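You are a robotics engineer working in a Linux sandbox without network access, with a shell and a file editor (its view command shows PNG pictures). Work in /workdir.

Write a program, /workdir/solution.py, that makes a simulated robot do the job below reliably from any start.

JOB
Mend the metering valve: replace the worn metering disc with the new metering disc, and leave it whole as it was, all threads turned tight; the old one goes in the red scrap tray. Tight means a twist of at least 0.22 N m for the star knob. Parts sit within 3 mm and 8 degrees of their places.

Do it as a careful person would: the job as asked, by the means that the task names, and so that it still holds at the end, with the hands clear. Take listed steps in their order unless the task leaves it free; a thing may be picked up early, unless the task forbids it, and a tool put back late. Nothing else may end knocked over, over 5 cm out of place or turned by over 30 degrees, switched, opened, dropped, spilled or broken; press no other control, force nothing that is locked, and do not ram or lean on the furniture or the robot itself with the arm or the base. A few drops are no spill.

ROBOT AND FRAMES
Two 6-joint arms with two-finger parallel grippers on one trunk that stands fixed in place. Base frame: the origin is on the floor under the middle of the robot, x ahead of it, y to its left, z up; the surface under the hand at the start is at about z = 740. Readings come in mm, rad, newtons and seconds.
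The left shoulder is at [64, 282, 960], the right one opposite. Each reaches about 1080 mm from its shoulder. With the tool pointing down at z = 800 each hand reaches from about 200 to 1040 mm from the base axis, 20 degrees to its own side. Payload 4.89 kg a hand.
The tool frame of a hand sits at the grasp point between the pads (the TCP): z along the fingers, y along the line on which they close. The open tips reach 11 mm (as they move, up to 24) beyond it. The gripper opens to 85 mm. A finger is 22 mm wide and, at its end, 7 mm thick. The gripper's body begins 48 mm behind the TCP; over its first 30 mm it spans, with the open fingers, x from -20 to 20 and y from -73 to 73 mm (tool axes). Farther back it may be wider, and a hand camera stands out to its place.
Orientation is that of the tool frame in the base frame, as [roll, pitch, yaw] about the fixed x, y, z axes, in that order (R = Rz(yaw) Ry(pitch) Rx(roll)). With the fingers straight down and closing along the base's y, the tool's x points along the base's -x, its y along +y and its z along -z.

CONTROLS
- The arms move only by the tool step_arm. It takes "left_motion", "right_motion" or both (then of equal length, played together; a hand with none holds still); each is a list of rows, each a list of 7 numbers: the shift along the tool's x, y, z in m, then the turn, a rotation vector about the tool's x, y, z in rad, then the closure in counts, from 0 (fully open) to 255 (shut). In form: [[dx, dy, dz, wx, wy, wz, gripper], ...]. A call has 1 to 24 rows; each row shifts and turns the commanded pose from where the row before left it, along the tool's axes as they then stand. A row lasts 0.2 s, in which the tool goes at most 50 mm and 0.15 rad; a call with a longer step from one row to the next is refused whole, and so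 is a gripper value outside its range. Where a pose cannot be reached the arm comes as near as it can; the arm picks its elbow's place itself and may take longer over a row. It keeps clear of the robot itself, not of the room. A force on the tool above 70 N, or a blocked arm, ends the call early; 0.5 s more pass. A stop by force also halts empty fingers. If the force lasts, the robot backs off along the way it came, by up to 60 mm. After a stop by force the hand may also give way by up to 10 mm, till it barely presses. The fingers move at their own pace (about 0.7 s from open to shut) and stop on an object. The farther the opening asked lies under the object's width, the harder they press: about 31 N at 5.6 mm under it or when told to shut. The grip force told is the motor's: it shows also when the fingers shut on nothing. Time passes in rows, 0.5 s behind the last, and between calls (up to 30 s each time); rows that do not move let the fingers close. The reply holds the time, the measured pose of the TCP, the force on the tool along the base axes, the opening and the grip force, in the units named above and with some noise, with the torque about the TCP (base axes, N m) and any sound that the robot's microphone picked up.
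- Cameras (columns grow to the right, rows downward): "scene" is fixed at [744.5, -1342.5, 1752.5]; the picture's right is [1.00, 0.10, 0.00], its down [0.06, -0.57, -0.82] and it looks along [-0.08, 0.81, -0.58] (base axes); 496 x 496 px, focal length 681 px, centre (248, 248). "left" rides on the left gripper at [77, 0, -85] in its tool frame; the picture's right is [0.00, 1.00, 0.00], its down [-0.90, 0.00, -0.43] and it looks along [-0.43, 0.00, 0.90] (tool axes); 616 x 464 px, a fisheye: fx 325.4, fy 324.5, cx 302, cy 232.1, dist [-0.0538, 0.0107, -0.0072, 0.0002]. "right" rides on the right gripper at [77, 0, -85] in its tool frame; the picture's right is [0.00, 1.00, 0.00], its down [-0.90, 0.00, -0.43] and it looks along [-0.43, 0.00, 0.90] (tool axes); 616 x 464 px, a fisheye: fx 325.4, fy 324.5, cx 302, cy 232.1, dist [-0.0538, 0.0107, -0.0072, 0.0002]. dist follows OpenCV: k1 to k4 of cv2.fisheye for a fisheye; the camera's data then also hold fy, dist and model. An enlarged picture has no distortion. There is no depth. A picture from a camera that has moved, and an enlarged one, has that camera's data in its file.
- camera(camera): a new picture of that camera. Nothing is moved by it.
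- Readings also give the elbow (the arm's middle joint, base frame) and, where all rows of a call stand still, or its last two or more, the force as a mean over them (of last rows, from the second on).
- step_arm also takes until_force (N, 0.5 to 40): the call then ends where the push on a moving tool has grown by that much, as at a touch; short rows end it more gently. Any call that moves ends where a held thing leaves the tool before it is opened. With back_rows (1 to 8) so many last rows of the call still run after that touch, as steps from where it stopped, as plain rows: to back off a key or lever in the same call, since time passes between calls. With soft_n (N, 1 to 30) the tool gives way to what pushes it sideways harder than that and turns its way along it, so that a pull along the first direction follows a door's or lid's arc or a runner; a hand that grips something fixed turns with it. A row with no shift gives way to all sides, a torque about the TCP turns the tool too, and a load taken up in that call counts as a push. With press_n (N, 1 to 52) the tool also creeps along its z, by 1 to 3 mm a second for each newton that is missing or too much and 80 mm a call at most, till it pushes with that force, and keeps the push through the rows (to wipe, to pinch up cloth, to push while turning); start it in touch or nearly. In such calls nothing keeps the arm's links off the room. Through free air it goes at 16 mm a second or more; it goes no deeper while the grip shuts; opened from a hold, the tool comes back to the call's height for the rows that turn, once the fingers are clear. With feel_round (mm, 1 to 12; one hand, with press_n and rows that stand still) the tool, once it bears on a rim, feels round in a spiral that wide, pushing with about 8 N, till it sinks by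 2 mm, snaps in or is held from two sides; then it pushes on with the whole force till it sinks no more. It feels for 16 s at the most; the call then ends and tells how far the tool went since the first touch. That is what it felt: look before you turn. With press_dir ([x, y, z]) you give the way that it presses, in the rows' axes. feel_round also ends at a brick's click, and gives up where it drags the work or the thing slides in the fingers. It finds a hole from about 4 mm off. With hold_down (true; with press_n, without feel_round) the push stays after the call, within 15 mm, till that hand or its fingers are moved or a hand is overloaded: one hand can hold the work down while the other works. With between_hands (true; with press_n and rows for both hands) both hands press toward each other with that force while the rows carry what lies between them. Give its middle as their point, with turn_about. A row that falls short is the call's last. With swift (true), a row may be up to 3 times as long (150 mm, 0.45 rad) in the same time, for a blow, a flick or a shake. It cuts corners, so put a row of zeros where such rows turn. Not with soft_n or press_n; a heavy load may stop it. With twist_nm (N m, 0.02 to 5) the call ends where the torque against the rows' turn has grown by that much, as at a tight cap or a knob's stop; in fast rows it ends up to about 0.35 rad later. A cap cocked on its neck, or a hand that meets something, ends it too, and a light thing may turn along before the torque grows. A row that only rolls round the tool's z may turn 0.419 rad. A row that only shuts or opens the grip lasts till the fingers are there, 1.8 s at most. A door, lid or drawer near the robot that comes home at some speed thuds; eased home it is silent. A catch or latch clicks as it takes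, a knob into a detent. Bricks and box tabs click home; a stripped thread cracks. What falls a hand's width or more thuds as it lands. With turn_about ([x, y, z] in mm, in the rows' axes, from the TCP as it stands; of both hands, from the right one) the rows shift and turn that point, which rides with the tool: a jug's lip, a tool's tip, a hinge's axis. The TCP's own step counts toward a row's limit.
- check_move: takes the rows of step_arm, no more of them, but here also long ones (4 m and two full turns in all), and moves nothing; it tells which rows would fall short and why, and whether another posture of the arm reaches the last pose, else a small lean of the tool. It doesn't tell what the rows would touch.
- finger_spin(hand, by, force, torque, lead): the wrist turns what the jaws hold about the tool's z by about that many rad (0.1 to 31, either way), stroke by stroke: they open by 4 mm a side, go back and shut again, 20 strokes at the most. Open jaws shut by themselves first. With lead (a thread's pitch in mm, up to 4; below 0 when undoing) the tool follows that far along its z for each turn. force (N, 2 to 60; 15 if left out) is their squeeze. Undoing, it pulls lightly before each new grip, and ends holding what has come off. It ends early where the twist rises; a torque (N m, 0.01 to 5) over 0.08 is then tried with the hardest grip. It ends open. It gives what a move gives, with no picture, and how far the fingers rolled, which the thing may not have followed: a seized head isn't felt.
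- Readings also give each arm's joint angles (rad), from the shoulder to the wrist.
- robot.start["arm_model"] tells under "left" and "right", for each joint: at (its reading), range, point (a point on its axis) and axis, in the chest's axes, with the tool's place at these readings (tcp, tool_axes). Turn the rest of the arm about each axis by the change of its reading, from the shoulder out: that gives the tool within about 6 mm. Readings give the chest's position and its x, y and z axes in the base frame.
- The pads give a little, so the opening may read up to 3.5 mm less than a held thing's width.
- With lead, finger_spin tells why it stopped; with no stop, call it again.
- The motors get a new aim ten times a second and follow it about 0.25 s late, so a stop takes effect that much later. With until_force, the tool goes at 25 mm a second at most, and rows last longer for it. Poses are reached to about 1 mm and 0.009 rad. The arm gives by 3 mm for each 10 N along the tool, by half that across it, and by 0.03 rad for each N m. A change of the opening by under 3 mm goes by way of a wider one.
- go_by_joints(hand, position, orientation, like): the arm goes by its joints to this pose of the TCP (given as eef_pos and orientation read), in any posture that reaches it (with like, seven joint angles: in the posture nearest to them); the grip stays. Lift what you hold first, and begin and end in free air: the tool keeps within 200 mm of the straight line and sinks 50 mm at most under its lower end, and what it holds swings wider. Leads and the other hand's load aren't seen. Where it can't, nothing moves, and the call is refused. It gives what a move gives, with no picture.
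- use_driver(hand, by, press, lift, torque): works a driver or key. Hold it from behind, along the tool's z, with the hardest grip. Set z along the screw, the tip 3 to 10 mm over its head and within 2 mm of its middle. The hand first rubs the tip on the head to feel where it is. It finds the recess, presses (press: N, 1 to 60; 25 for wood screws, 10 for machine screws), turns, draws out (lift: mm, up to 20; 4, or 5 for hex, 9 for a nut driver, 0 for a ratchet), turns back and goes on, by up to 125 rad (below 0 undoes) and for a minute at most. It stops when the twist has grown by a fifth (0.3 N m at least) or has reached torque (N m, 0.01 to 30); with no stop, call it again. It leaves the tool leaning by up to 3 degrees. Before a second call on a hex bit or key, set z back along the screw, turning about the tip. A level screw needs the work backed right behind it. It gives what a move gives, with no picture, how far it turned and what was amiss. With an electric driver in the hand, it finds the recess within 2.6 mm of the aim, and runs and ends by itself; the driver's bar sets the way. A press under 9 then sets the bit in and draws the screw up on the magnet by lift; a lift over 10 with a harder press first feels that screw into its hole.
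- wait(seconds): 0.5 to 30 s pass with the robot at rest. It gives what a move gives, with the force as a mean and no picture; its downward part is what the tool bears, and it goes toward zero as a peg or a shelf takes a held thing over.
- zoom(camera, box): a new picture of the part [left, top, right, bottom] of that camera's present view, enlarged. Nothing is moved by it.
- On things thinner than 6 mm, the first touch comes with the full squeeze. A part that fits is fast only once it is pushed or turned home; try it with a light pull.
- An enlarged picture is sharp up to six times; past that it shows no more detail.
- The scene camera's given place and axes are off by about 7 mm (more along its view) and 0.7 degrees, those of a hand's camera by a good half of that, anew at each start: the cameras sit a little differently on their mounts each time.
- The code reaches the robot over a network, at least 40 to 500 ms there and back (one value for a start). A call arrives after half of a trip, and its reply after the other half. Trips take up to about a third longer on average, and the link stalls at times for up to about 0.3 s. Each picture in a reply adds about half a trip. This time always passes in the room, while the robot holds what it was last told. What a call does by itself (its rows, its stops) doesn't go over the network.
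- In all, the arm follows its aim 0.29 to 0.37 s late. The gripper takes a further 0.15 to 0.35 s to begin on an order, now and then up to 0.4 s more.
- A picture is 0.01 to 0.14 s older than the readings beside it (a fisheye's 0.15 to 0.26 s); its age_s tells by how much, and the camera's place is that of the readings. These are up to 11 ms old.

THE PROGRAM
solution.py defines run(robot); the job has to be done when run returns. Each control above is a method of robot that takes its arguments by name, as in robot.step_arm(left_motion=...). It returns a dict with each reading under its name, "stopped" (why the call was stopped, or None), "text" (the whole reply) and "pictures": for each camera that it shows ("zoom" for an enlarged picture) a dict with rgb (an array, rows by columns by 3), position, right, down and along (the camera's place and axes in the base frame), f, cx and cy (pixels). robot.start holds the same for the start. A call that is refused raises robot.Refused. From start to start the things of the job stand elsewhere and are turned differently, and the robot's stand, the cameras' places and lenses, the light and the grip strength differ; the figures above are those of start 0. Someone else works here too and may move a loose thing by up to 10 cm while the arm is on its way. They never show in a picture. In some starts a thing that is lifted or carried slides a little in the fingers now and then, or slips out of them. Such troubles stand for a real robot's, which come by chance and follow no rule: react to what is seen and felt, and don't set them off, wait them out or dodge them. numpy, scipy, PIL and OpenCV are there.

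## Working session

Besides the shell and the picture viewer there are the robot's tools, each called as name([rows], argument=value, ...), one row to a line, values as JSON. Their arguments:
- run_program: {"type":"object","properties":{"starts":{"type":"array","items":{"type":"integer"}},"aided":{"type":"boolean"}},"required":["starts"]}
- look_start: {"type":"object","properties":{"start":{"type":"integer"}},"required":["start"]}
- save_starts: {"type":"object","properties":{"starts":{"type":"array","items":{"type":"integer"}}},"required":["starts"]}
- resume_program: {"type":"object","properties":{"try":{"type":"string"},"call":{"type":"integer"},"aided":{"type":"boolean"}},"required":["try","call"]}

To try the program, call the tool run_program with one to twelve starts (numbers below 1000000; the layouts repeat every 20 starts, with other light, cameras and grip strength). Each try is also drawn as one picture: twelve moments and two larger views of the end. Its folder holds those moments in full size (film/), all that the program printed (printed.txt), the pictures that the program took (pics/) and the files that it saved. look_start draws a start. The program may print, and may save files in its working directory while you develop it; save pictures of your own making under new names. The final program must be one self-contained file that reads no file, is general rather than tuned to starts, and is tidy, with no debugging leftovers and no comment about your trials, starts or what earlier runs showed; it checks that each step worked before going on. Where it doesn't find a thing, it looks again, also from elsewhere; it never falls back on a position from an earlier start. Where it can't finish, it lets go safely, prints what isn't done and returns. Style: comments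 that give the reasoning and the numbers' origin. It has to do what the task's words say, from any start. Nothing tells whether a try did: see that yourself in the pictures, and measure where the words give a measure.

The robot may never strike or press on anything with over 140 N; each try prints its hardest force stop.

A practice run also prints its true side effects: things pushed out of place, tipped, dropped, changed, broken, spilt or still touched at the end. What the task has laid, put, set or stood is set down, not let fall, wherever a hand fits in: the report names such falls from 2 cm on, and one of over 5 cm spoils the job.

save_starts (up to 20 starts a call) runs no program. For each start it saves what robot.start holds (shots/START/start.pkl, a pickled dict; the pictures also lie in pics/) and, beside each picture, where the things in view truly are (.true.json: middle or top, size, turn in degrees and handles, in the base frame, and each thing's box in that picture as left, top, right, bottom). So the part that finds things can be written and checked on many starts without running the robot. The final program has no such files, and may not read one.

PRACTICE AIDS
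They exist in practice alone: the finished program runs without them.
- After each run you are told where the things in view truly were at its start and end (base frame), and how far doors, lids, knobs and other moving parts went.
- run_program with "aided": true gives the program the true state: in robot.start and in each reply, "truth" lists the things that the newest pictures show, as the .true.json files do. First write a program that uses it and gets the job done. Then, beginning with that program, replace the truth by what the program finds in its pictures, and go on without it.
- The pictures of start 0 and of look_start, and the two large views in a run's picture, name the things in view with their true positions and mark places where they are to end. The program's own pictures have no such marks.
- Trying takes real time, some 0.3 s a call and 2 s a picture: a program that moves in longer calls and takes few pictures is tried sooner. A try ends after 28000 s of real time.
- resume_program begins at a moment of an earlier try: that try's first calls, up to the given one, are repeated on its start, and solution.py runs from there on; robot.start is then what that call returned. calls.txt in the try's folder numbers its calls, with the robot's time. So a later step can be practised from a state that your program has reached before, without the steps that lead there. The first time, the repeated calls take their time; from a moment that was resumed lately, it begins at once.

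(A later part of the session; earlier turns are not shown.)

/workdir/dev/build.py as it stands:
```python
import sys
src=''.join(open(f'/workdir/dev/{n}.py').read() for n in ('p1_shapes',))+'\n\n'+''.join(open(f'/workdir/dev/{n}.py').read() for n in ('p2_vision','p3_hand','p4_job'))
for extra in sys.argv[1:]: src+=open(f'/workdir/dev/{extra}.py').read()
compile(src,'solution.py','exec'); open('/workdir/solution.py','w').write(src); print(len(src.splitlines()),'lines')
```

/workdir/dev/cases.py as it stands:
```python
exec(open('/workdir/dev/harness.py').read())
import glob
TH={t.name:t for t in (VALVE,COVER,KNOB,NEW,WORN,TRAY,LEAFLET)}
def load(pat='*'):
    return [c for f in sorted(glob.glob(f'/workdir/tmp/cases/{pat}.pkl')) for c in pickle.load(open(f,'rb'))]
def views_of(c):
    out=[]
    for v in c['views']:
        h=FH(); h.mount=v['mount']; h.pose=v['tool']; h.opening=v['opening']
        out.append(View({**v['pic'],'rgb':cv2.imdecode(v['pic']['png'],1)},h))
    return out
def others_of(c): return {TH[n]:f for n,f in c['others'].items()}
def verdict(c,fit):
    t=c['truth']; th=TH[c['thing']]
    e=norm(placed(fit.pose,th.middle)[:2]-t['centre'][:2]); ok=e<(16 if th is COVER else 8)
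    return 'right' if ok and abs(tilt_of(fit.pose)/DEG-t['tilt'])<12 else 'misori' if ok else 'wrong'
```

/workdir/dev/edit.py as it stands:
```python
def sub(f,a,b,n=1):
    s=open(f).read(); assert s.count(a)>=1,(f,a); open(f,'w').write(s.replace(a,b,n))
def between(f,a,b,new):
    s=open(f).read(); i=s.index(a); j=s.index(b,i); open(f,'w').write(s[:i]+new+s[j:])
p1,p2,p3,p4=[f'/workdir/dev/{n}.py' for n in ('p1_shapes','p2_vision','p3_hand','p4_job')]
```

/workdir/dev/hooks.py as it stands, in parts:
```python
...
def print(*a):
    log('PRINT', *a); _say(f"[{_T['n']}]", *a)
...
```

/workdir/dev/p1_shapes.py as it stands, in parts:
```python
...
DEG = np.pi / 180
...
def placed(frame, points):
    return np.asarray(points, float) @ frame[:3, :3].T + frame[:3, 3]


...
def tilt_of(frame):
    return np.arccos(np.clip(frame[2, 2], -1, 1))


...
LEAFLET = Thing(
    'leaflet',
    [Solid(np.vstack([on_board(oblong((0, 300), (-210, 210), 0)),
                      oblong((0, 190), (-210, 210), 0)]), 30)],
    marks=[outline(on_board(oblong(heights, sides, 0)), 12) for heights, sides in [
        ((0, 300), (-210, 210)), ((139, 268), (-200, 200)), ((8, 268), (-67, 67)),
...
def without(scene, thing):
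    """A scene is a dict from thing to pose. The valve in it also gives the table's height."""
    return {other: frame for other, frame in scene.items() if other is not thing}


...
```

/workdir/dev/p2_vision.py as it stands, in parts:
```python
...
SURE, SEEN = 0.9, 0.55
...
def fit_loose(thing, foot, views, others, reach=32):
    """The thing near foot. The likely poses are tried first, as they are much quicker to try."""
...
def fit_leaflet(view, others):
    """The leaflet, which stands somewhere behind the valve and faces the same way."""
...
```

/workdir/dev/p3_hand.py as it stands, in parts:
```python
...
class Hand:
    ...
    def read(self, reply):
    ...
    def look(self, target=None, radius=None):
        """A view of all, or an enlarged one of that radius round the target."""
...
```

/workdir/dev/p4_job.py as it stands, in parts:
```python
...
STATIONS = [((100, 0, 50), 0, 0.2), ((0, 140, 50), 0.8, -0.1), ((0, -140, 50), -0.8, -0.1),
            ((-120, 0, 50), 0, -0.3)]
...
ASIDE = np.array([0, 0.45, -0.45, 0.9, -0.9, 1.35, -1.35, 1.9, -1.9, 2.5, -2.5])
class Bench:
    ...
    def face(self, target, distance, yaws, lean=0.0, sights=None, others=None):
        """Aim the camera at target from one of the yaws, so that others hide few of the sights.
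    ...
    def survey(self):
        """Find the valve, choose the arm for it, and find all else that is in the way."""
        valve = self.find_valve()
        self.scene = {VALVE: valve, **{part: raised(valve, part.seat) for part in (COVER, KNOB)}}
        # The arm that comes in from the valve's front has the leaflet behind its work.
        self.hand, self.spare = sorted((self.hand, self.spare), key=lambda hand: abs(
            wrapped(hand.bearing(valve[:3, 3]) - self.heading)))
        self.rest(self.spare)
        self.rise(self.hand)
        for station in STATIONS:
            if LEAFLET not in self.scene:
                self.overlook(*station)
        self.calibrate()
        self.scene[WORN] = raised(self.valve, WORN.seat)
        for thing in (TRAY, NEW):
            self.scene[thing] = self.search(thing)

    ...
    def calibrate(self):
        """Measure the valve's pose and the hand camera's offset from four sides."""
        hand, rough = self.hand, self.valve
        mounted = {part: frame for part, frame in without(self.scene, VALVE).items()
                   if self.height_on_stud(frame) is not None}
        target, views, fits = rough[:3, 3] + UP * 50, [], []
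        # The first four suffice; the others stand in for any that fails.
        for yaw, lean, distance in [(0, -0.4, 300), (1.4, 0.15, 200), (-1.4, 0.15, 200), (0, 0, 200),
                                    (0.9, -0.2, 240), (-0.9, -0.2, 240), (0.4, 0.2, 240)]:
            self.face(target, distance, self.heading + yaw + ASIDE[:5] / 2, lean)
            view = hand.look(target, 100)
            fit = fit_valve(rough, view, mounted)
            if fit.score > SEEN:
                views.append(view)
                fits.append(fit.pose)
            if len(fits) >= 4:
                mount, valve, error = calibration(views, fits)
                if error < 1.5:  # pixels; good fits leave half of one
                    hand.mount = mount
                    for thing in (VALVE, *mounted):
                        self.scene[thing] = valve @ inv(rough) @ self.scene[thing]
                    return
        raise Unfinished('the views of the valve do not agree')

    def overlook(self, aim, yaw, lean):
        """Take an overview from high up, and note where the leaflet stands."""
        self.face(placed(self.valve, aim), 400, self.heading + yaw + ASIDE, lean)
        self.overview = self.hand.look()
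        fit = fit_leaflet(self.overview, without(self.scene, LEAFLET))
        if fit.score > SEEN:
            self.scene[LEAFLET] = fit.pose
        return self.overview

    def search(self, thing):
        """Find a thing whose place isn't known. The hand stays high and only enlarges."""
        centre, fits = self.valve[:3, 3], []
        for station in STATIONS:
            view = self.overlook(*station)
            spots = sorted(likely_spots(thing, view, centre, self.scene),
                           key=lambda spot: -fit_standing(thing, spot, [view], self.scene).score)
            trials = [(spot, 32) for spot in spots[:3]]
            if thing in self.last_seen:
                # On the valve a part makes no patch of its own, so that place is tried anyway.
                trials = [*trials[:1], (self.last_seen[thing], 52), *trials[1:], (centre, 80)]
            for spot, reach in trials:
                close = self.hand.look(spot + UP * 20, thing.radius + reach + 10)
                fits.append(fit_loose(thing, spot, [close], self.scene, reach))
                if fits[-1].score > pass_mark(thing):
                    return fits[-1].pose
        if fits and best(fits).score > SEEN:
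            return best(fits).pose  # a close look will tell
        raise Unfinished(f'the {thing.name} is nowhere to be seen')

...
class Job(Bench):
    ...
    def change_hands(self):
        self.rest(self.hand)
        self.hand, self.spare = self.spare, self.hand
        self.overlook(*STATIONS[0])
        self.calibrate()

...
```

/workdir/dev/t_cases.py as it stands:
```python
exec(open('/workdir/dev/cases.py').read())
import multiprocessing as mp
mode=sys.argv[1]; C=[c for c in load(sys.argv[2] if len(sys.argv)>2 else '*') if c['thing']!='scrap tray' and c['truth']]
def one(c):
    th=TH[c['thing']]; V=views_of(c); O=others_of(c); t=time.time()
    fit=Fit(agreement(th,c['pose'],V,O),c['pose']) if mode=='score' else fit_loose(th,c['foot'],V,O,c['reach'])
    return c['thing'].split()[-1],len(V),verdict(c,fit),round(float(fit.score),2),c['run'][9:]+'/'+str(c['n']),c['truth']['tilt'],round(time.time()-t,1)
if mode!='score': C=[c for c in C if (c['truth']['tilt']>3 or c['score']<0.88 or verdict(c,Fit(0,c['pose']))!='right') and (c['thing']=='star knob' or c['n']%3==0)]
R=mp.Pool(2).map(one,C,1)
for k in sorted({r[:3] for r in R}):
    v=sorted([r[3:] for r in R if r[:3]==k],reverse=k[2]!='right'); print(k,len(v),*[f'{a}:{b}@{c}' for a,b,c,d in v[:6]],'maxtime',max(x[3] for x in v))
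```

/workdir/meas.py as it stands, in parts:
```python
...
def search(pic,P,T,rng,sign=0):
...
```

```bash
cd /workdir && cat > dev/t_one.py <<'EOF'
exec(open('/workdir/dev/cases.py').read())
import multiprocessing as mp
C=[c for c in load(sys.argv[1]) if c['truth'] and c['truth']['tilt']>3 and norm(c['foot'][:2]-c['truth']['centre'][:2])<c['reach']+10][:int(sys.argv[2])]
def one(c):
    th=TH[c['thing']]; V=views_of(c); O=others_of(c); t=time.time()
    fit=fit_loose(th,c['foot'],V,O,c['reach'])
    return f"{c['n']} {c['thing'][-5:]} v{len(V)} reach {c['reach']} was {c['score']:.2f} now {fit.score:.2f} {verdict(c,fit)} mid {placed(fit.pose,th.middle).round(1)} tilt {tilt_of(fit.pose)/DEG:.0f} true {c['truth']['centre']} {c['truth']['tilt']} {time.time()-t:.1f}s"
print('\n'.join(mp.Pool(2).map(one,C,1)))
EOF
python dev/t_one.py 017_start17 16; python dev/t_cases.py score
```

```text
40 cover v1 reach 32 was 0.76 now 0.76 right mid [202.7 -70.4 750.2] tilt 179 true [209.0, -74.0, 752.0] 180 6.4s
41 cover v2 reach 32 was 0.77 now 0.77 right mid [204.2 -70.5 753.5] tilt 180 true [209.0, -74.0, 752.0] 180 14.7s
49  disc v1 reach 80 was 0.58 now 0.92 right mid [432.5 -41.5 809.4] tilt 90 true [432.0, -41.0, 808.0] 90 7.3s
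52  disc v1 reach 80 was 0.33 now 0.57 wrong mid [430.4 -18.7 792.4] tilt 164 true [432.0, -41.0, 808.0] 90 7.6s
55  disc v1 reach 80 was 0.70 now 0.83 right mid [433.2 -40.7 811.4] tilt 92 true [432.0, -41.0, 808.0] 90 7.7s
56  disc v2 reach 32 was 0.40 now 0.97 right mid [432.8 -41.7 809.4] tilt 90 true [432.0, -41.0, 808.0] 90 5.2s
58  disc v1 reach 52 was 0.71 now 0.58 wrong mid [423.2 -20.  795.3] tilt 179 true [432.0, -41.0, 808.0] 90 4.0s
59  disc v2 reach 32 was 0.39 now 0.97 right mid [432.4 -41.6 809.9] tilt 90 true [432.0, -41.0, 808.0] 90 5.5s
61  disc v1 reach 52 was 0.53 now 0.58 wrong mid [424.1 -19.9 793.4] tilt 178 true [432.0, -41.0, 808.0] 90 4.9s
62  disc v1 reach 80 was 0.54 now 0.61 wrong mid [424.1 -19.9 793.3] tilt 178 true [432.0, -41.0, 808.0] 90 8.3s
64  disc v1 reach 52 was 0.32 now 0.58 wrong mid [431.4 -20.  802.6] tilt 135 true [432.0, -41.0, 808.0] 90 4.7s
65  disc v1 reach 80 was 0.36 now 0.57 wrong mid [429.2 -20.3 794. ] tilt 165 true [432.0, -41.0, 808.0] 90 7.8s
67  disc v1 reach 52 was 0.78 now 0.69 wrong mid [429.1 -19.8 796.7] tilt 164 true [432.0, -41.0, 808.0] 90 4.2s
68  disc v2 reach 32 was 0.42 now 0.96 right mid [432.7 -41.6 809.8] tilt 90 true [432.0, -41.0, 808.0] 90 5.2s
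70  disc v1 reach 52 was 0.53 now 0.53 wrong mid [433.2 -21.6 795.9] tilt 134 true [432.0, -41.0, 808.0] 90 4.2s
71  disc v1 reach 80 was 0.54 now 0.57 wrong mid [425.  -19.4 792. ] tilt 177 true [432.0, -41.0, 808.0] 90 7.4s
('cover', 1, 'right') 21 0.81:16/37@43 0.86:12/39@40 0.88:17/40@180 0.88:18/41@30 0.91:16/83@180 0.91:18/77@0 maxtime 0.0
('cover', 1, 'wrong') 11 0.31:18/39@30 0.28:16/85@180 0.26:16/88@180 0.26:16/84@180 0.2:16/78@180 0.18:17/36@180 maxtime 0.0
('cover', 2, 'misori') 1 0.59:9/85@180 maxtime 0.0
('cover', 2, 'right') 77 0.76:16/102@180 0.77:16/104@180 0.77:16/106@180 0.77:16/94@180 0.77:16/96@180 0.77:17/41@180 maxtime 0.0
('cover', 2, 'wrong') 1 0.05:16/76@180 maxtime 0.0
('disc', 1, 'right') 35 0.71:17/61@90 0.78:17/67@90 0.79:16/19@0 0.79:16/20@0 0.79:17/105@90 0.81:12/66@0 maxtime 0.0
('disc', 1, 'wrong') 40 0.78:17/124@90 0.78:17/121@90 0.77:17/86@90 0.76:17/58@90 0.73:17/83@90 0.72:17/96@90 maxtime 0.0
('disc', 2, 'right') 52 0.95:12/55@0 0.95:6/78@0 0.96:12/67@0 0.96:18/69@0 0.96:7/45@0 0.96:7/52@133 maxtime 0.0
('disc', 2, 'wrong') 11 0.47:17/122@90 0.47:17/106@90 0.46:17/68@90 0.45:17/84@90 0.44:17/81@90 0.44:17/125@90 maxtime 0.0
('knob', 1, 'misori') 6 0.99:7/109@180 0.97:14/31@180 0.96:13/34@180 0.88:15/88@180 0.85:6/34@180 0.67:6/114@180 maxtime 0.0
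('knob', 1, 'right') 22 0.34:15/29@90 0.64:18/93@90 0.94:17/30@0 0.95:16/31@0 0.96:12/33@0 0.97:14/90@90 maxtime 0.0
('knob', 1, 'wrong') 43 0.68:10/32@180 0.52:10/82@180 0.47:16/126@17 0.46:16/61@17 0.41:16/34@17 0.41:16/152@17 maxtime 0.0
('knob', 2, 'misori') 1 0.84:9/35@37 maxtime 0.0
('knob', 2, 'right') 77 0.96:15/93@0 0.98:15/89@180 0.98:6/39@0 0.99:13/37@90 0.99:14/34@90 0.99:14/36@0 maxtime 0.0
('knob', 2, 'wrong') 25 0.56:11/79@90 0.51:10/33@180 0.45:10/83@180 0.37:17/108@180 0.37:10/95@180 0.36:11/68@90 maxtime 0.0
```

```bash
cd /workdir && python - <<'EOF'
exec(open('dev/edit.py').read())
sub(p4,'''        for station in STATIONS:
            if LEAFLET not in self.scene:
                self.overlook(*station)
        self.calibrate()
''','''        for _ in self.overviews():
            if LEAFLET in self.scene:
                break
        self.calibrate()
''')
between(p4,'    def overlook(self, aim, yaw, lean):','    def search(self, thing):','''    def overviews(self):
        """Views from high up, from each station in reach. Each notes where the leaflet stands."""
        for aim, yaw, lean in STATIONS:
            try:
                self.face(placed(self.valve, aim), 400, self.heading + yaw + ASIDE, lean)
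            except OutOfReach:
                continue
            self.overview = self.hand.look()
            fit = fit_leaflet(self.overview, without(self.scene, LEAFLET))
            if fit.score > SEEN:
                self.scene[LEAFLET] = fit.pose
            yield self.overview

''')
sub(p4,'''        for station in STATIONS:
            view = self.overlook(*station)
            spots =''','''        for view in self.overviews():
            spots =''')
sub(p4,'''        self.overlook(*STATIONS[0])
        self.calibrate()''','''        next(self.overviews(), None)
        self.calibrate()''')
sub(p4,'''        for yaw, lean, distance in [(0, -0.4, 300), (1.4, 0.15, 200), (-1.4, 0.15, 200), (0, 0, 200),
                                    (0.9, -0.2, 240), (-0.9, -0.2, 240), (0.4, 0.2, 240)]:
            self.face(target, distance, self.heading + yaw + ASIDE[:5] / 2, lean)
''','''        for yaw, lean, distance in [
                (0, -0.4, 300), (1.4, 0.15, 200), (-1.4, 0.15, 200), (0, 0, 200),
                (0.9, -0.2, 240), (-0.9, -0.2, 240), (0.4, 0.2, 240)]:
            try:
                self.face(target, distance, self.heading + yaw + ASIDE[:5] / 2, lean)
            except OutOfReach:
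                continue
''')
EOF
python dev/build.py hooks && awk 'length>100' dev/p*.py
```

```text
1580 lines
        return [pose(x[:3], x[3:6]) @ pose(turn=UP * x[6]) @ FLIP for x in np.linspace(*ends, count)]
```

run_program(starts=[20,21,22,23,24,25,26,27,28,29,30,31], aided=true)

```text
start 20: the program ran to its end; ended at 686 s after 309 calls; force stops 0; side effects: none; picture: runs/018_start20/film.png
truly, at the start (base frame, mm): new metering disc middle [628.0, 136.0, 756.0], turned -163.0 degrees; valve cover middle [606.0, 12.0, 804.0], turned -45.0 degrees; star knob middle [601.0, 7.0, 827.0], turned -45.0 degrees; scrap top [727.0, -131.0, 744.0], turned -64.0 degrees; valve leaflet middle [835.0, 194.0, 873.0], turned -51.0 degrees; red scrap tray middle [727.0, -131.0, 751.0], turned -64.0 degrees
truly, at the end (base frame, mm): new metering disc middle [601.0, 7.0, 792.0], turned 179.0 degrees; valve cover middle [606.0, 12.0, 804.0], turned -45.0 degrees; star knob middle [601.0, 7.0, 827.0], turned -39.0 degrees; worn metering disc middle [726.0, -132.0, 760.0], turned -45.0 degrees; scrap top [727.0, -131.0, 744.0], turned -64.0 degrees; door lever middle [573.0, 731.0, 1021.0], turned to -0.0 degrees (shut 0.0, open 40.0); door middle [369.0, 935.0, 999.0], turned to 0.0 degrees (shut 0.0, open 100.0)
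truly, parts that move: door lever turns from 0 (shut) to 40 (open) degrees: -0 at the start, -0 to -0 on the way, -0 at the end; door turns from 0 (shut) to 100 (open) degrees: 0 at the start, 0 to 0 on the way, 0 at the end; brown mailer left inner wall turns from 90 (shut) to 0 (open) degrees: 0 at the start, 0 to 0 on the way, 0 at the end; brown mailer left wall top turns from 90 (shut) to 0 (open) degrees: 0 at the start, 0 to 0 on the way, 0 at the end
[149] The new metering disc slipped out of the fingers; trying again.
[150] The arm was stopped: stopped in row 1 (right hand): the held thing left the tool; the commanded pose is now the measured one; trying again.
[307] The new disc is in, the valve is closed and the worn disc is in the scrap tray.
calls 309 sim 685s real 686s

start 21: the program ran to its end; ended at 578 s after 278 calls; force stops 0; side effects: none; picture: runs/018_start21/film.png
truly, at the start (base frame, mm): new metering disc middle [524.0, 140.0, 756.0], turned 166.0 degrees; valve cover middle [606.0, 12.0, 804.0], turned -45.0 degrees; star knob middle [601.0, 7.0, 827.0], turned -45.0 degrees; scrap top [766.0, -94.0, 744.0], turned -70.0 degrees; valve leaflet middle [781.0, 183.0, 873.0], turned -46.0 degrees; address label middle [983.0, -304.0, 815.0], turned -45.0 degrees; red scrap tray middle [766.0, -94.0, 751.0], turned -70.0 degrees; label feeder middle [1015.0, -272.0, 777.0], turned -45.0 degrees; brown mailer left inner wall middle [955.0, -474.0, 741.0], turned to 0.0 degrees (shut 90.0, open 0.0); brown mailer left wall top middle [979.0, -499.0, 741.0], turned to 0.0 degrees (shut 90.0, open 0.0)
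truly, at the end (base frame, mm): new metering disc middle [601.0, 7.0, 792.0], turned 179.0 degrees; valve cover middle [607.0, 12.0, 804.0], turned -45.0 degrees; star knob middle [601.0, 7.0, 827.0], turned -42.0 degrees; worn metering disc middle [765.0, -94.0, 760.0], turned -45.0 degrees; scrap top [766.0, -94.0, 744.0], turned -70.0 degrees; door middle [369.0, 935.0, 999.0], turned to 0.0 degrees (shut 0.0, open 100.0)
truly, parts that move: brown mailer left inner wall turns from 90 (shut) to 0 (open) degrees: 0 at the start, 0 to 0 on the way, 0 at the end; brown mailer left wall top turns from 90 (shut) to 0 (open) degrees: 0 at the start, 0 to 0 on the way, 0 at the end; door turns from 0 (shut) to 100 (open) degrees: 0 at the start, 0 to 0 on the way, 0 at the end; door lever turns from 0 (shut) to 40 (open) degrees: -0 at the start, -0 to -0 on the way, -0 at the end
[276] The new disc is in, the valve is closed and the worn disc is in the scrap tray.
calls 278 sim 578s real 606s

start 22: the program ran to its end; ended at 698 s after 287 calls; force stops 0; side effects: none; picture: runs/018_start22/film.png
truly, at the start (base frame, mm): new metering disc middle [475.0, 144.0, 756.0], turned 0.0 degrees; valve cover middle [606.0, 12.0, 804.0], turned -45.0 degrees; star knob middle [601.0, 7.0, 827.0], turned -45.0 degrees; scrap top [728.0, -130.0, 744.0], turned -61.0 degrees; valve leaflet middle [818.0, 147.0, 873.0], turned -53.0 degrees; red scrap tray middle [728.0, -130.0, 751.0], turned -61.0 degrees
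truly, at the end (base frame, mm): new metering disc middle [601.0, 7.0, 792.0], turned 5.0 degrees; valve cover middle [607.0, 12.0, 804.0], turned -45.0 degrees; star knob middle [601.0, 7.0, 827.0], turned 14.0 degrees; worn metering disc middle [724.0, -131.0, 760.0], turned -46.0 degrees; scrap top [728.0, -130.0, 744.0], turned -61.0 degrees; door middle [369.0, 935.0, 999.0], turned to 0.0 degrees (shut 0.0, open 100.0)
truly, parts that move: door turns from 0 (shut) to 100 (open) degrees: 0 at the start, 0 to 0 on the way, 0 at the end; door lever turns from 0 (shut) to 40 (open) degrees: -0 at the start, -0 to -0 on the way, -0 at the end; brown mailer left inner wall turns from 90 (shut) to 0 (open) degrees: 0 at the start, 0 to 0 on the way, 0 at the end; brown mailer left wall top turns from 90 (shut) to 0 (open) degrees: 0 at the start, 0 to 0 on the way, 0 at the end
[93] The valve cover slipped out of the fingers; trying again.
[285] The new disc is in, the valve is closed and the worn disc is in the scrap tray.
calls 287 sim 698s real 726s

start 23: the program ran to its end; ended at 574 s after 278 calls; force stops 0; side effects: none; picture: runs/018_start23/film.png
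truly, at the start (base frame, mm): new metering disc middle [561.0, 165.0, 756.0], turned 145.0 degrees; valve cover middle [488.0, 30.0, 804.0], turned -90.0 degrees; star knob middle [480.0, 30.0, 827.0], turned -90.0 degrees; scrap top [505.0, -174.0, 744.0], turned -95.0 degrees; red scrap tray middle [505.0, -174.0, 751.0], turned -95.0 degrees; valve leaflet middle [758.0, -5.0, 873.0], turned -84.0 degrees; address label middle [531.0, -460.0, 815.0], turned -90.0 degrees; label feeder middle [576.0, -460.0, 777.0], turned -90.0 degrees
truly, at the end (base frame, mm): new metering disc middle [480.0, 30.0, 792.0], turned 134.0 degrees; valve cover middle [488.0, 30.0, 804.0], turned -90.0 degrees; star knob middle [480.0, 30.0, 827.0], turned -90.0 degrees; worn metering disc middle [505.0, -174.0, 760.0], turned -90.0 degrees; scrap top [505.0, -174.0, 744.0], turned -95.0 degrees; address label middle [531.0, -460.0, 815.0], turned -90.0 degrees; brown mailer left inner wall middle [390.0, -561.0, 741.0], turned to 0.0 degrees (shut 90.0, open 0.0); brown mailer left wall top middle [390.0, -595.0, 741.0], turned to 0.0 degrees (shut 90.0, open 0.0); brown mailer left outer wall middle [390.0, -630.0, 741.0], turned to -0.0 degrees (shut 90.0, open 0.0); brown mailer left back ear middle [477.0, -640.0, 741.0], turned to 0.0 degrees (shut 90.0, open 0.0); label feeder middle [576.0, -460.0, 777.0], turned -90.0 degrees; brown mailer left front ear middle [303.0, -640.0, 741.0], turned to -0.0 degrees (shut 90.0, open 0.0); brown mailer left lid wing middle [565.0, -650.0, 741.0], turned to 0.0 degrees (shut 90.0, open 0.0); brown mailer middle [390.0, -750.0, 741.0], turned -90.0 degrees; brown mailer back wall middle [478.0, -750.0, 741.0], turned to -0.0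 degrees (shut 90.0, open 0.0); brown mailer front wall middle [302.0, -750.0, 741.0], turned to 0.0 degrees (shut 90.0, open 0.0)
truly, parts that move: brown mailer left inner wall turns from 90 (shut) to 0 (open) degrees: 0 at the start, 0 to 0 on the way, 0 at the end; brown mailer left wall top turns from 90 (shut) to 0 (open) degrees: 0 at the start, 0 to 0 on the way, 0 at the end; brown mailer left outer wall turns from 90 (shut) to 0 (open) degrees: -0 at the start, -0 to -0 on the way, -0 at the end; brown mailer left back ear turns from 90 (shut) to 0 (open) degrees: 0 at the start, 0 to 0 on the way, 0 at the end; brown mailer left front ear turns from 90 (shut) to 0 (open) degrees: -0 at the start, -0 to -0 on the way, -0 at the end; brown mailer left lid wing turns from 90 (shut) to 0 (open) degrees: 0 at the start, 0 to 0 on the way, 0 at the end; brown mailer back wall turns from 90 (shut) to 0 (open) degrees: -0 at the start, -0 to -0 on the way, -0 at the end; brown mailer front wall turns from 90 (shut) to 0 (open) degrees: 0 at the start, 0 to 0 on the way, 0 at the end
[276] The new disc is in, the valve is closed and the worn disc is in the scrap tray.
calls 278 sim 574s real 622s

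start 24: the program ran to its end; ended at 541 s after 268 calls; force stops 0; side effects: none; picture: runs/018_start24/film.png
truly, at the start (base frame, mm): new metering disc middle [427.0, 166.0, 756.0], turned 132.0 degrees; valve cover middle [488.0, 30.0, 804.0], turned -90.0 degrees; star knob middle [480.0, 30.0, 827.0], turned -90.0 degrees; scrap top [424.0, -164.0, 744.0], turned -96.0 degrees; address label middle [531.0, -460.0, 815.0], turned -90.0 degrees; label feeder middle [576.0, -460.0, 777.0], turned -90.0 degrees; valve leaflet middle [771.0, -16.0, 873.0], turned -87.0 degrees; red scrap tray middle [424.0, -164.0, 751.0], turned -96.0 degrees
truly, at the end (base frame, mm): new metering disc middle [480.0, 30.0, 792.0], turned 136.0 degrees; valve cover middle [488.0, 30.0, 804.0], turned -89.0 degrees; star knob middle [480.0, 30.0, 827.0], turned -31.0 degrees; worn metering disc middle [421.0, -165.0, 760.0], turned -90.0 degrees; scrap top [424.0, -164.0, 744.0], turned -96.0 degrees; address label middle [531.0, -460.0, 815.0], turned -90.0 degrees; brown mailer left inner wall middle [390.0, -561.0, 741.0], turned to 0.0 degrees (shut 90.0, open 0.0); brown mailer left wall top middle [390.0, -595.0, 741.0], turned to 0.0 degrees (shut 90.0, open 0.0); brown mailer left outer wall middle [390.0, -630.0, 741.0], turned to -0.0 degrees (shut 90.0, open 0.0); brown mailer left back ear middle [477.0, -640.0, 741.0], turned to 0.0 degrees (shut 90.0, open 0.0); label feeder middle [576.0, -460.0, 777.0], turned -90.0 degrees; brown mailer left front ear middle [303.0, -640.0, 741.0], turned to -0.0 degrees (shut 90.0, open 0.0); brown mailer left lid wing middle [565.0, -650.0, 741.0], turned to 0.0 degrees (shut 90.0, open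 0.0); brown mailer middle [390.0, -750.0, 741.0], turned -90.0 degrees; brown mailer back wall middle [478.0, -750.0, 741.0], turned to -0.0 degrees (shut 90.0, open 0.0); brown mailer front wall middle [302.0, -750.0, 741.0], turned to 0.0 degrees (shut 90.0, open 0.0)
truly, parts that move: brown mailer left inner wall turns from 90 (shut) to 0 (open) degrees: 0 at the start, 0 to 0 on the way, 0 at the end; brown mailer left wall top turns from 90 (shut) to 0 (open) degrees: 0 at the start, 0 to 0 on the way, 0 at the end; brown mailer left outer wall turns from 90 (shut) to 0 (open) degrees: -0 at the start, -0 to -0 on the way, -0 at the end; brown mailer left back ear turns from 90 (shut) to 0 (open) degrees: 0 at the start, 0 to 0 on the way, 0 at the end; brown mailer left front ear turns from 90 (shut) to 0 (open) degrees: -0 at the start, -0 to -0 on the way, -0 at the end; brown mailer left lid wing turns from 90 (shut) to 0 (open) degrees: 0 at the start, 0 to 0 on the way, 0 at the end; brown mailer back wall turns from 90 (shut) to 0 (open) degrees: -0 at the start, -0 to -0 on the way, -0 at the end; brown mailer front wall turns from 90 (shut) to 0 (open) degrees: 0 at the start, 0 to 0 on the way, 0 at the end
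[266] The new disc is in, the valve is closed and the worn disc is in the scrap tray.
calls 268 sim 541s real 596s

start 25: the program ran to its end; ended at 566 s after 285 calls; force stops 0; side effects: none; picture: runs/018_start25/film.png
truly, at the start (base frame, mm): new metering disc middle [374.0, 206.0, 756.0], turned -107.0 degrees; valve cover middle [488.0, 30.0, 804.0], turned -90.0 degrees; star knob middle [480.0, 30.0, 827.0], turned -90.0 degrees; scrap top [414.0, -177.0, 744.0], turned -57.0 degrees; valve leaflet middle [737.0, 37.0, 873.0], turned -75.0 degrees; red scrap tray middle [414.0, -177.0, 751.0], turned -57.0 degrees; address label middle [531.0, -460.0, 815.0], turned -90.0 degrees; label feeder middle [576.0, -460.0, 777.0], turned -90.0 degrees
truly, at the end (base frame, mm): valve cover middle [487.0, 30.0, 804.0], turned -90.0 degrees; star knob middle [480.0, 30.0, 827.0], turned -27.0 degrees; worn metering disc middle [416.0, -177.0, 760.0], turned -90.0 degrees; scrap top [414.0, -177.0, 744.0], turned -57.0 degrees; address label middle [531.0, -460.0, 815.0], turned -90.0 degrees; brown mailer left inner wall middle [390.0, -561.0, 741.0], turned to 0.0 degrees (shut 90.0, open 0.0); brown mailer left wall top middle [390.0, -595.0, 741.0], turned to 0.0 degrees (shut 90.0, open 0.0); brown mailer left outer wall middle [390.0, -630.0, 741.0], turned to -0.0 degrees (shut 90.0, open 0.0); brown mailer left back ear middle [477.0, -640.0, 741.0], turned to 0.0 degrees (shut 90.0, open 0.0); label feeder middle [576.0, -460.0, 777.0], turned -90.0 degrees; brown mailer left front ear middle [303.0, -640.0, 741.0], turned to -0.0 degrees (shut 90.0, open 0.0); brown mailer left lid wing middle [565.0, -650.0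, 741.0], turned to 0.0 degrees (shut 90.0, open 0.0); brown mailer middle [390.0, -750.0, 741.0], turned -90.0 degrees; brown mailer back wall middle [478.0, -750.0, 741.0], turned to -0.0 degrees (shut 90.0, open 0.0); brown mailer front wall middle [302.0, -750.0, 741.0], turned to 0.0 degrees (shut 90.0, open 0.0); brown mailer lid middle [564.0, -750.0, 741.0], turned to -0.0 degrees (shut 90.0, open 0.0)
truly, parts that move: brown mailer left inner wall turns from 90 (shut) to 0 (open) degrees: 0 at the start, 0 to 0 on the way, 0 at the end; brown mailer left wall top turns from 90 (shut) to 0 (open) degrees: 0 at the start, 0 to 0 on the way, 0 at the end; brown mailer left outer wall turns from 90 (shut) to 0 (open) degrees: -0 at the start, -0 to -0 on the way, -0 at the end; brown mailer left back ear turns from 90 (shut) to 0 (open) degrees: 0 at the start, 0 to 0 on the way, 0 at the end; brown mailer left front ear turns from 90 (shut) to 0 (open) degrees: -0 at the start, -0 to -0 on the way, -0 at the end; brown mailer left lid wing turns from 90 (shut) to 0 (open) degrees: 0 at the start, 0 to 0 on the way, 0 at the end; brown mailer back wall turns from 90 (shut) to 0 (open) degrees: -0 at the start, -0 to -0 on the way, -0 at the end; brown mailer front wall turns from 90 (shut) to 0 (open) degrees: 0 at the start, 0 to 0 on the way, 0 at the end
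[283] The new disc is in, the valve is closed and the worn disc is in the scrap tray.
calls 285 sim 566s real 611s

start 26: the program ran to its end; ended at 556 s after 267 calls; force stops 0; side effects: none; picture: runs/018_start26/film.png
truly, at the start (base frame, mm): new metering disc middle [618.0, 138.0, 756.0], turned 52.0 degrees; valve cover middle [488.0, 30.0, 804.0], turned -90.0 degrees; star knob middle [480.0, 30.0, 827.0], turned -90.0 degrees; scrap top [408.0, -117.0, 744.0], turned -108.0 degrees; red scrap tray middle [408.0, -117.0, 751.0], turned -108.0 degrees; address label middle [531.0, -460.0, 815.0], turned -90.0 degrees; label feeder middle [576.0, -460.0, 777.0], turned -90.0 degrees; valve leaflet middle [781.0, 53.0, 873.0], turned -91.0 degrees
truly, at the end (base frame, mm): new metering disc middle [480.0, 30.0, 792.0], turned 44.0 degrees; valve cover middle [487.0, 30.0, 804.0], turned -90.0 degrees; star knob middle [480.0, 30.0, 827.0], turned -83.0 degrees; worn metering disc middle [409.0, -119.0, 760.0], turned -90.0 degrees; scrap top [408.0, -117.0, 744.0], turned -108.0 degrees; address label middle [531.0, -460.0, 815.0], turned -90.0 degrees; brown mailer left inner wall middle [390.0, -561.0, 741.0], turned to 0.0 degrees (shut 90.0, open 0.0); brown mailer left wall top middle [390.0, -595.0, 741.0], turned to 0.0 degrees (shut 90.0, open 0.0); brown mailer left outer wall middle [390.0, -630.0, 741.0], turned to -0.0 degrees (shut 90.0, open 0.0); brown mailer left back ear middle [477.0, -640.0, 741.0], turned to 0.0 degrees (shut 90.0, open 0.0); label feeder middle [576.0, -460.0, 777.0], turned -90.0 degrees; brown mailer left front ear middle [303.0, -640.0, 741.0], turned to -0.0 degrees (shut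 90.0, open 0.0); brown mailer left lid wing middle [565.0, -650.0, 741.0], turned to 0.0 degrees (shut 90.0, open 0.0); brown mailer middle [390.0, -750.0, 741.0], turned -90.0 degrees; brown mailer back wall middle [478.0, -750.0, 741.0], turned to -0.0 degrees (shut 90.0, open 0.0); brown mailer front wall middle [302.0, -750.0, 741.0], turned to 0.0 degrees (shut 90.0, open 0.0)
truly, parts that move: brown mailer left inner wall turns from 90 (shut) to 0 (open) degrees: 0 at the start, 0 to 0 on the way, 0 at the end; brown mailer left wall top turns from 90 (shut) to 0 (open) degrees: 0 at the start, 0 to 0 on the way, 0 at the end; brown mailer left outer wall turns from 90 (shut) to 0 (open) degrees: -0 at the start, -0 to -0 on the way, -0 at the end; brown mailer left back ear turns from 90 (shut) to 0 (open) degrees: 0 at the start, 0 to 0 on the way, 0 at the end; brown mailer left front ear turns from 90 (shut) to 0 (open) degrees: -0 at the start, -0 to -0 on the way, -0 at the end; brown mailer left lid wing turns from 90 (shut) to 0 (open) degrees: 0 at the start, 0 to 0 on the way, 0 at the end; brown mailer back wall turns from 90 (shut) to 0 (open) degrees: -0 at the start, -0 to -0 on the way, -0 at the end; brown mailer front wall turns from 90 (shut) to 0 (open) degrees: 0 at the start, 0 to 0 on the way, 0 at the end
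[265] The new disc is in, the valve is closed and the worn disc is in the scrap tray.
calls 267 sim 556s real 569s

start 27: the program ran to its end; ended at 540 s after 262 calls; force stops 0; side effects: none; picture: runs/018_start27/film.png
truly, at the start (base frame, mm): new metering disc middle [530.0, 181.0, 756.0], turned -135.0 degrees; valve cover middle [438.0, -20.0, 804.0], turned -90.0 degrees; star knob middle [430.0, -20.0, 827.0], turned -90.0 degrees; scrap top [452.0, -193.0, 744.0], turned -67.0 degrees; valve leaflet middle [679.0, -111.0, 873.0], turned -82.0 degrees; label feeder middle [526.0, -510.0, 777.0], turned -90.0 degrees; address label middle [481.0, -510.0, 815.0], turned -90.0 degrees; red scrap tray middle [452.0, -193.0, 751.0], turned -67.0 degrees
truly, at the end (base frame, mm): new metering disc middle [430.0, -20.0, 792.0], turned -133.0 degrees; valve cover middle [438.0, -20.0, 804.0], turned -89.0 degrees; star knob middle [430.0, -20.0, 827.0], turned -27.0 degrees; worn metering disc middle [452.0, -193.0, 760.0], turned -90.0 degrees; scrap top [452.0, -193.0, 744.0], turned -67.0 degrees; address label middle [481.0, -510.0, 815.0], turned -90.0 degrees; label feeder middle [526.0, -510.0, 777.0], turned -90.0 degrees; brown mailer left inner wall middle [340.0, -611.0, 741.0], turned to 0.0 degrees (shut 90.0, open 0.0); brown mailer left wall top middle [340.0, -645.0, 741.0], turned to 0.0 degrees (shut 90.0, open 0.0); brown mailer left back ear middle [427.0, -690.0, 741.0], turned to 0.0 degrees (shut 90.0, open 0.0); brown mailer left outer wall middle [340.0, -680.0, 741.0], turned to -0.0 degrees (shut 90.0, open 0.0); brown mailer left lid wing middle [515.0, -700.0, 741.0], turned to 0.0 degrees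 (shut 90.0, open 0.0); brown mailer left front ear middle [254.0, -690.0, 741.0], turned to -0.0 degrees (shut 90.0, open 0.0); brown mailer back wall middle [428.0, -800.0, 741.0], turned to -0.0 degrees (shut 90.0, open 0.0); brown mailer middle [340.0, -800.0, 741.0], turned -90.0 degrees; brown mailer lid middle [515.0, -800.0, 741.0], turned to -0.0 degrees (shut 90.0, open 0.0)
truly, parts that move: brown mailer left inner wall turns from 90 (shut) to 0 (open) degrees: 0 at the start, 0 to 0 on the way, 0 at the end; brown mailer left back ear turns from 90 (shut) to 0 (open) degrees: 0 at the start, 0 to 0 on the way, 0 at the end; brown mailer left lid wing turns from 90 (shut) to 0 (open) degrees: 0 at the start, 0 to 0 on the way, 0 at the end; brown mailer lid turns from 90 (shut) to 0 (open) degrees: -0 at the start, -0 to -0 on the way, -0 at the end; brown mailer left wall top turns from 90 (shut) to 0 (open) degrees: 0 at the start, 0 to 0 on the way, 0 at the end; brown mailer left outer wall turns from 90 (shut) to 0 (open) degrees: -0 at the start, -0 to -0 on the way, -0 at the end; brown mailer left front ear turns from 90 (shut) to 0 (open) degrees: -0 at the start, -0 to -0 on the way, -0 at the end; brown mailer back wall turns from 90 (shut) to 0 (open) degrees: -0 at the start, -0 to -0 on the way, -0 at the end
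[260] The new disc is in, the valve is closed and the worn disc is in the scrap tray.
calls 262 sim 540s real 569s

start 28: the program ran to its end; ended at 598 s after 293 calls; force stops 0; side effects: none; picture: runs/018_start28/film.png
truly, at the start (base frame, mm): new metering disc middle [434.0, 22.0, 756.0], turned 28.0 degrees; valve cover middle [606.0, 83.0, 804.0], turned -45.0 degrees; star knob middle [601.0, 78.0, 827.0], turned -45.0 degrees; scrap top [643.0, -113.0, 744.0], turned -11.0 degrees; valve leaflet middle [809.0, 262.0, 873.0], turned -42.0 degrees; red scrap tray middle [643.0, -113.0, 751.0], turned -11.0 degrees
truly, at the end (base frame, mm): new metering disc middle [601.0, 78.0, 792.0], turned 44.0 degrees; valve cover middle [606.0, 83.0, 804.0], turned -45.0 degrees; star knob middle [601.0, 78.0, 827.0], turned -40.0 degrees; worn metering disc middle [643.0, -113.0, 760.0], turned -45.0 degrees; scrap top [643.0, -113.0, 744.0], turned -11.0 degrees; door lever middle [573.0, 801.0, 1021.0], turned to -0.0 degrees (shut 0.0, open 40.0)
truly, parts that move: door lever turns from 0 (shut) to 40 (open) degrees: -0 at the start, -0 to -0 on the way, -0 at the end; brown mailer left inner wall turns from 90 (shut) to 0 (open) degrees: 0 at the start, 0 to 0 on the way, 0 at the end
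[149] The new metering disc is no longer where it was; trying again.
[291] The new disc is in, the valve is closed and the worn disc is in the scrap tray.
calls 293 sim 598s real 655s

start 29: the program ran to its end; ended at 617 s after 281 calls; force stops 0; side effects: none; picture: runs/018_start29/film.png
truly, at the start (base frame, mm): new metering disc middle [409.0, 118.0, 756.0], turned 139.0 degrees; valve cover middle [606.0, 83.0, 804.0], turned -45.0 degrees; star knob middle [601.0, 78.0, 827.0], turned -45.0 degrees; scrap top [720.0, -70.0, 744.0], turned -41.0 degrees; valve leaflet middle [757.0, 328.0, 873.0], turned -34.0 degrees; red scrap tray middle [720.0, -70.0, 751.0], turned -41.0 degrees
truly, at the end (base frame, mm): new metering disc middle [601.0, 78.0, 792.0], turned 134.0 degrees; valve cover middle [607.0, 83.0, 804.0], turned -46.0 degrees; star knob middle [601.0, 78.0, 827.0], turned 19.0 degrees; worn metering disc middle [720.0, -70.0, 760.0], turned -45.0 degrees; scrap top [720.0, -70.0, 744.0], turned -41.0 degrees; door lever middle [573.0, 801.0, 1021.0], turned to -0.0 degrees (shut 0.0, open 40.0)
truly, parts that move: door lever turns from 0 (shut) to 40 (open) degrees: -0 at the start, -0 to -0 on the way, -0 at the end; brown mailer left inner wall turns from 90 (shut) to 0 (open) degrees: 0 at the start, 0 to 0 on the way, 0 at the end; brown mailer left wall top turns from 90 (shut) to 0 (open) degrees: 0 at the start, 0 to 0 on the way, 0 at the end
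[148] The new metering disc is no longer where it was; trying again.
[279] The new disc is in, the valve is closed and the worn disc is in the scrap tray.
calls 281 sim 617s real 671s

start 30: the program ran to its end; ended at 666 s after 320 calls; force stops 0; side effects: none; picture: runs/018_start30/film.png
truly, at the start (base frame, mm): new metering disc middle [613.0, 182.0, 756.0], turned 111.0 degrees; valve cover middle [488.0, 30.0, 804.0], turned -90.0 degrees; star knob middle [480.0, 30.0, 827.0], turned -90.0 degrees; scrap top [400.0, -172.0, 744.0], turned -94.0 degrees; valve leaflet middle [694.0, -100.0, 873.0], turned -93.0 degrees; red scrap tray middle [400.0, -172.0, 751.0], turned -94.0 degrees; address label middle [531.0, -460.0, 815.0], turned -90.0 degrees; label feeder middle [576.0, -460.0, 777.0], turned -90.0 degrees
truly, at the end (base frame, mm): new metering disc middle [480.0, 30.0, 792.0], turned 89.0 degrees; valve cover middle [488.0, 30.0, 804.0], turned -89.0 degrees; star knob middle [480.0, 30.0, 827.0], turned -25.0 degrees; worn metering disc middle [398.0, -170.0, 760.0], turned -90.0 degrees; scrap top [400.0, -172.0, 744.0], turned -94.0 degrees; address label middle [531.0, -460.0, 815.0], turned -90.0 degrees; brown mailer left inner wall middle [390.0, -561.0, 741.0], turned to 0.0 degrees (shut 90.0, open 0.0); brown mailer left wall top middle [390.0, -595.0, 741.0], turned to 0.0 degrees (shut 90.0, open 0.0); brown mailer left outer wall middle [390.0, -630.0, 741.0], turned to -0.0 degrees (shut 90.0, open 0.0); brown mailer left back ear middle [477.0, -640.0, 741.0], turned to 0.0 degrees (shut 90.0, open 0.0); label feeder middle [576.0, -460.0, 777.0], turned -90.0 degrees; brown mailer left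 front ear middle [303.0, -640.0, 741.0], turned to -0.0 degrees (shut 90.0, open 0.0); brown mailer left lid wing middle [565.0, -650.0, 741.0], turned to 0.0 degrees (shut 90.0, open 0.0); brown mailer middle [390.0, -750.0, 741.0], turned -90.0 degrees; brown mailer back wall middle [478.0, -750.0, 741.0], turned to -0.0 degrees (shut 90.0, open 0.0); brown mailer front wall middle [302.0, -750.0, 741.0], turned to 0.0 degrees (shut 90.0, open 0.0)
truly, parts that move: brown mailer left inner wall turns from 90 (shut) to 0 (open) degrees: 0 at the start, 0 to 0 on the way, 0 at the end; brown mailer left wall top turns from 90 (shut) to 0 (open) degrees: 0 at the start, 0 to 0 on the way, 0 at the end; brown mailer left outer wall turns from 90 (shut) to 0 (open) degrees: -0 at the start, -0 to -0 on the way, -0 at the end; brown mailer left back ear turns from 90 (shut) to 0 (open) degrees: 0 at the start, 0 to 0 on the way, 0 at the end; brown mailer left front ear turns from 90 (shut) to 0 (open) degrees: -0 at the start, -0 to -0 on the way, -0 at the end; brown mailer left lid wing turns from 90 (shut) to 0 (open) degrees: 0 at the start, 0 to 0 on the way, 0 at the end; brown mailer back wall turns from 90 (shut) to 0 (open) degrees: -0 at the start, -0 to -0 on the way, -0 at the end; brown mailer front wall turns from 90 (shut) to 0 (open) degrees: 0 at the start, 0 to 0 on the way, 0 at the end
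[150] The fingers did not close on the new metering disc; trying again.
[157] The new metering disc is no longer where it was; trying again.
[318] The new disc is in, the valve is closed and the worn disc is in the scrap tray.
calls 320 sim 666s real 703s

start 31: the program ran to its end; ended at 629 s after 326 calls; force stops 0; side effects: none; picture: runs/018_start31/film.png
truly, at the start (base frame, mm): new metering disc middle [585.0, 250.0, 756.0], turned 130.0 degrees; valve cover middle [606.0, 83.0, 804.0], turned -45.0 degrees; star knob middle [601.0, 78.0, 827.0], turned -45.0 degrees; scrap top [749.0, 1.0, 744.0], turned -16.0 degrees; valve leaflet middle [771.0, 299.0, 873.0], turned -51.0 degrees
truly, at the end (base frame, mm): new metering disc middle [601.0, 77.0, 792.0], turned 136.0 degrees; valve cover middle [606.0, 83.0, 804.0], turned -45.0 degrees; star knob middle [601.0, 78.0, 827.0], turned 14.0 degrees; worn metering disc middle [749.0, 2.0, 760.0], turned -45.0 degrees; scrap top [749.0, 1.0, 744.0], turned -16.0 degrees; door lever middle [573.0, 801.0, 1021.0], turned to -0.0 degrees (shut 0.0, open 40.0)
truly, parts that move: door lever turns from 0 (shut) to 40 (open) degrees: -0 at the start, -0 to -0 on the way, -0 at the end
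[324] The new disc is in, the valve is closed and the worn disc is in the scrap tray.
calls 326 sim 629s real 674s
```

```bash
cd /workdir && f(){ cut -c1-175 runs/018_start$1/log.txt | awk -F'[][ ]+' -v a=$2 -v b=$3 '$2>=a && $2<=b' | grep -v "fit_standing\|fit_lying\|fit_on_stud"; }; f 20 144 153; echo; f 30 145 151; echo; for s in 31 25; do grep "^\[.*\] > " runs/018_start$s/log.txt | awk -F'[][ ]+' '{printf "%s:%s ", $2,$5}' | sed 's/[0-9]*:get_clear //g; s/[0-9]*:let_go //g'; echo; done; for s in $(seq 20 31); do grep "< nudge" runs/018_start$s/log.txt | awk '{printf "%s ", $(NF-2)}'; echo; done
```

```text
[145  326.3]     r  8r c129  p[626.7,136.0,825.8] q6 -0.49 w42.4 f[0.1,0.2,-0.1] tq[-0.01,-0.01,0.02] 
[146  326.3]  best_fit fit034 new metering disc 0.98 [626.6,136.9,740.1] tilt 0.3 yaw 17.9 mid [626.6,136.9,756.1] 0.1s  | true c [628.0, 136.0, 756.0] z [740.0, 772.0] tilt 0
[147  330.5]     r 12r c129 {'until_force': 6} p[627.0,137.4,780.6] q6 -0.49 w42.4 f[-0.3,0.2,-0.1] tq[0.01,-0.02,0.01] 
[148  332.4]     r  2r c255  p[627.0,137.3,780.4] q6 -0.49 w27.9 f[0.2,0.0,0.1] tq[-0.02,0.01,0.0] 
[148  332.4] < grip hold [0.9,-0.2,39.9] axis [-0.002,0.006,-1.0] grip 28 tool tilt 0
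[148  332.4] > put_on_stud
[148  332.4] > lift
[149  334.3]     r  4r c255 {'until_force': 15} p[627.0,137.4,795.8] q6 -0.49 w0.0 f[0.1,0.3,2.5] tq[-0.03,-0.02,-0.03] 
[149  334.3] PRINT The new metering disc slipped out of the fingers; trying again.
[149  334.3] > get_clear
[149  334.3] > let_go
[150  335.3]     r  8r c255  p[626.9,137.4,795.8] q6 -0.49 w0.0 f[0.1,0.4,0.0] tq[0.0,-0.02,0.0] stopped in row 1 (right hand): the held thing left the tool; the commanded pos
[150  335.3] PRINT The arm was stopped: stopped in row 1 (right hand): the held thing left the tool; the commanded pose is now the measured one; trying again.
[150  335.3] > get_clear
[150  335.3] > let_go
[151  337.8]     r  8r c255  p[626.8,136.6,864.9] q6 -0.50 w0.0 f[0.4,-0.2,0.2] tq[0.03,0.01,0.01] 
[151  337.8] > find new metering disc
[151  337.8] > search new metering disc
[153  343.5]     r 17r c0  p[566.1,-25.7,1041.4] q6 -0.34 w85.4 f[-0.0,-0.2,0.3] tq[0.01,-0.02,-0.02] 

[145  307.1]  fit_loose fit031 new metering disc 0.97 [613.9,182.8,742.2] tilt 0.3 yaw 20.1 mid [613.8,182.8,758.2] 0.7s  | true c [613.0, 182.0, 756.0] z [740.0, 772.0] tilt 
[145  307.1] > grip new metering disc
[147  311.6]     l  8r c129  p[613.8,182.8,825.3] q6 0.53 w42.2 f[-0.1,-0.1,-0.0] tq[0.02,-0.02,0.04] 
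[148  311.6]  best_fit fit032 new metering disc 0.97 [614.0,183.0,741.8] tilt 0.2 yaw 19.9 mid [613.9,183.0,757.8] 0.1s  | true c [613.0, 182.0, 756.0] z [740.0, 772.0] tilt 0
[149  315.4]     l 11r c129 {'until_force': 6} p[613.5,182.8,781.6] q6 0.53 w42.2 f[-0.1,0.4,0.5] tq[0.03,-0.01,-0.01] 
[150  317.2]     l  2r c255  p[614.4,183.4,781.3] q6 0.53 w0.0 f[0.2,-0.1,-0.2] tq[-0.03,0.03,0.01] 
[150  317.2] PRINT The fingers did not close on the new metering disc; trying again.
[150  317.2] > get_clear
[150  317.2] > let_go
[151  319.7]     l  9r c255  p[612.8,182.4,868.5] q6 0.54 w0.0 f[-0.2,-0.1,0.1] tq[-0.01,0.0,0.03] 
[151  319.7] > find new metering disc

0:survey 12:calibrate 25:search 29:search 33:bring 33:find 39:grip 44:lay_aside 44:lift 44:unscrew 73:set_down 75:find 82:bring 82:find 88:grip 93:lay_aside 93:lift 96:set_down 98:find 104:bring 104:find 110:find 116:grip 121:discard 121:lift 125:set_down 127:find 133:find 139:bring 139:find 145:grip 150:put_on_stud 150:lift 153:measure_hold 156:slide_down 172:measure_hold 175:slide_down 178:find 184:bring 184:find 190:grip 195:put_on_stud 195:lift 198:measure_hold 201:slide_down 204:find 210:bring 210:find 216:grip 221:fasten 221:put_on_stud 221:lift 224:measure_hold 227:slide_down 243:measure_hold 246:slide_down 262:measure_hold 265:slide_down 273:find 279:grip 284:fasten 309:nudge 310:tighten 310:nudge 311:nudge 312:nudge 313:nudge 314:nudge 315:nudge 316:nudge 318:find 
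0:survey 12:calibrate 25:search 29:search 33:bring 33:find 39:grip 44:lay_aside 44:lift 44:unscrew 74:set_down 76:find 83:bring 83:find 89:grip 94:lay_aside 94:lift 97:set_down 99:find 105:bring 105:find 111:find 117:grip 122:discard 122:lift 126:set_down 128:find 134:find 140:bring 140:find 146:grip 151:put_on_stud 151:lift 154:measure_hold 157:slide_down 162:find 168:bring 168:find 174:grip 179:put_on_stud 179:lift 182:measure_hold 185:slide_down 190:find 196:bring 196:find 202:grip 207:fasten 207:put_on_stud 207:lift 210:measure_hold 213:slide_down 229:measure_hold 232:slide_down 234:find 240:grip 245:fasten 270:nudge 272:nudge 273:tighten 273:nudge 274:nudge 275:nudge 277:find 
0.190 0.280 0.313 0.439 0.422 
0.180 0.269 0.389 0.380 0.511 0.510 
0.100 0.240 0.311 0.420 0.381 0.531 0.579 
0.140 0.310 0.310 0.350 0.500 0.310 0.510 0.370 0.290 0.200 0.070 -0.040 0.410 0.680 
0.009 0.210 0.190 0.371 0.421 0.650 
0.090 0.320 0.371 0.430 0.419 
0.160 0.289 0.310 0.450 0.440 
0.230 0.301 0.267 0.521 0.522 
0.150 0.260 0.351 0.400 0.300 0.270 0.150 0.110 0.460 0.550 
0.298 0.378 0.441 0.518 
0.200 0.120 0.241 0.430 0.531 
0.200 0.270 0.281 0.249 0.399 0.302 0.560 0.592 
```

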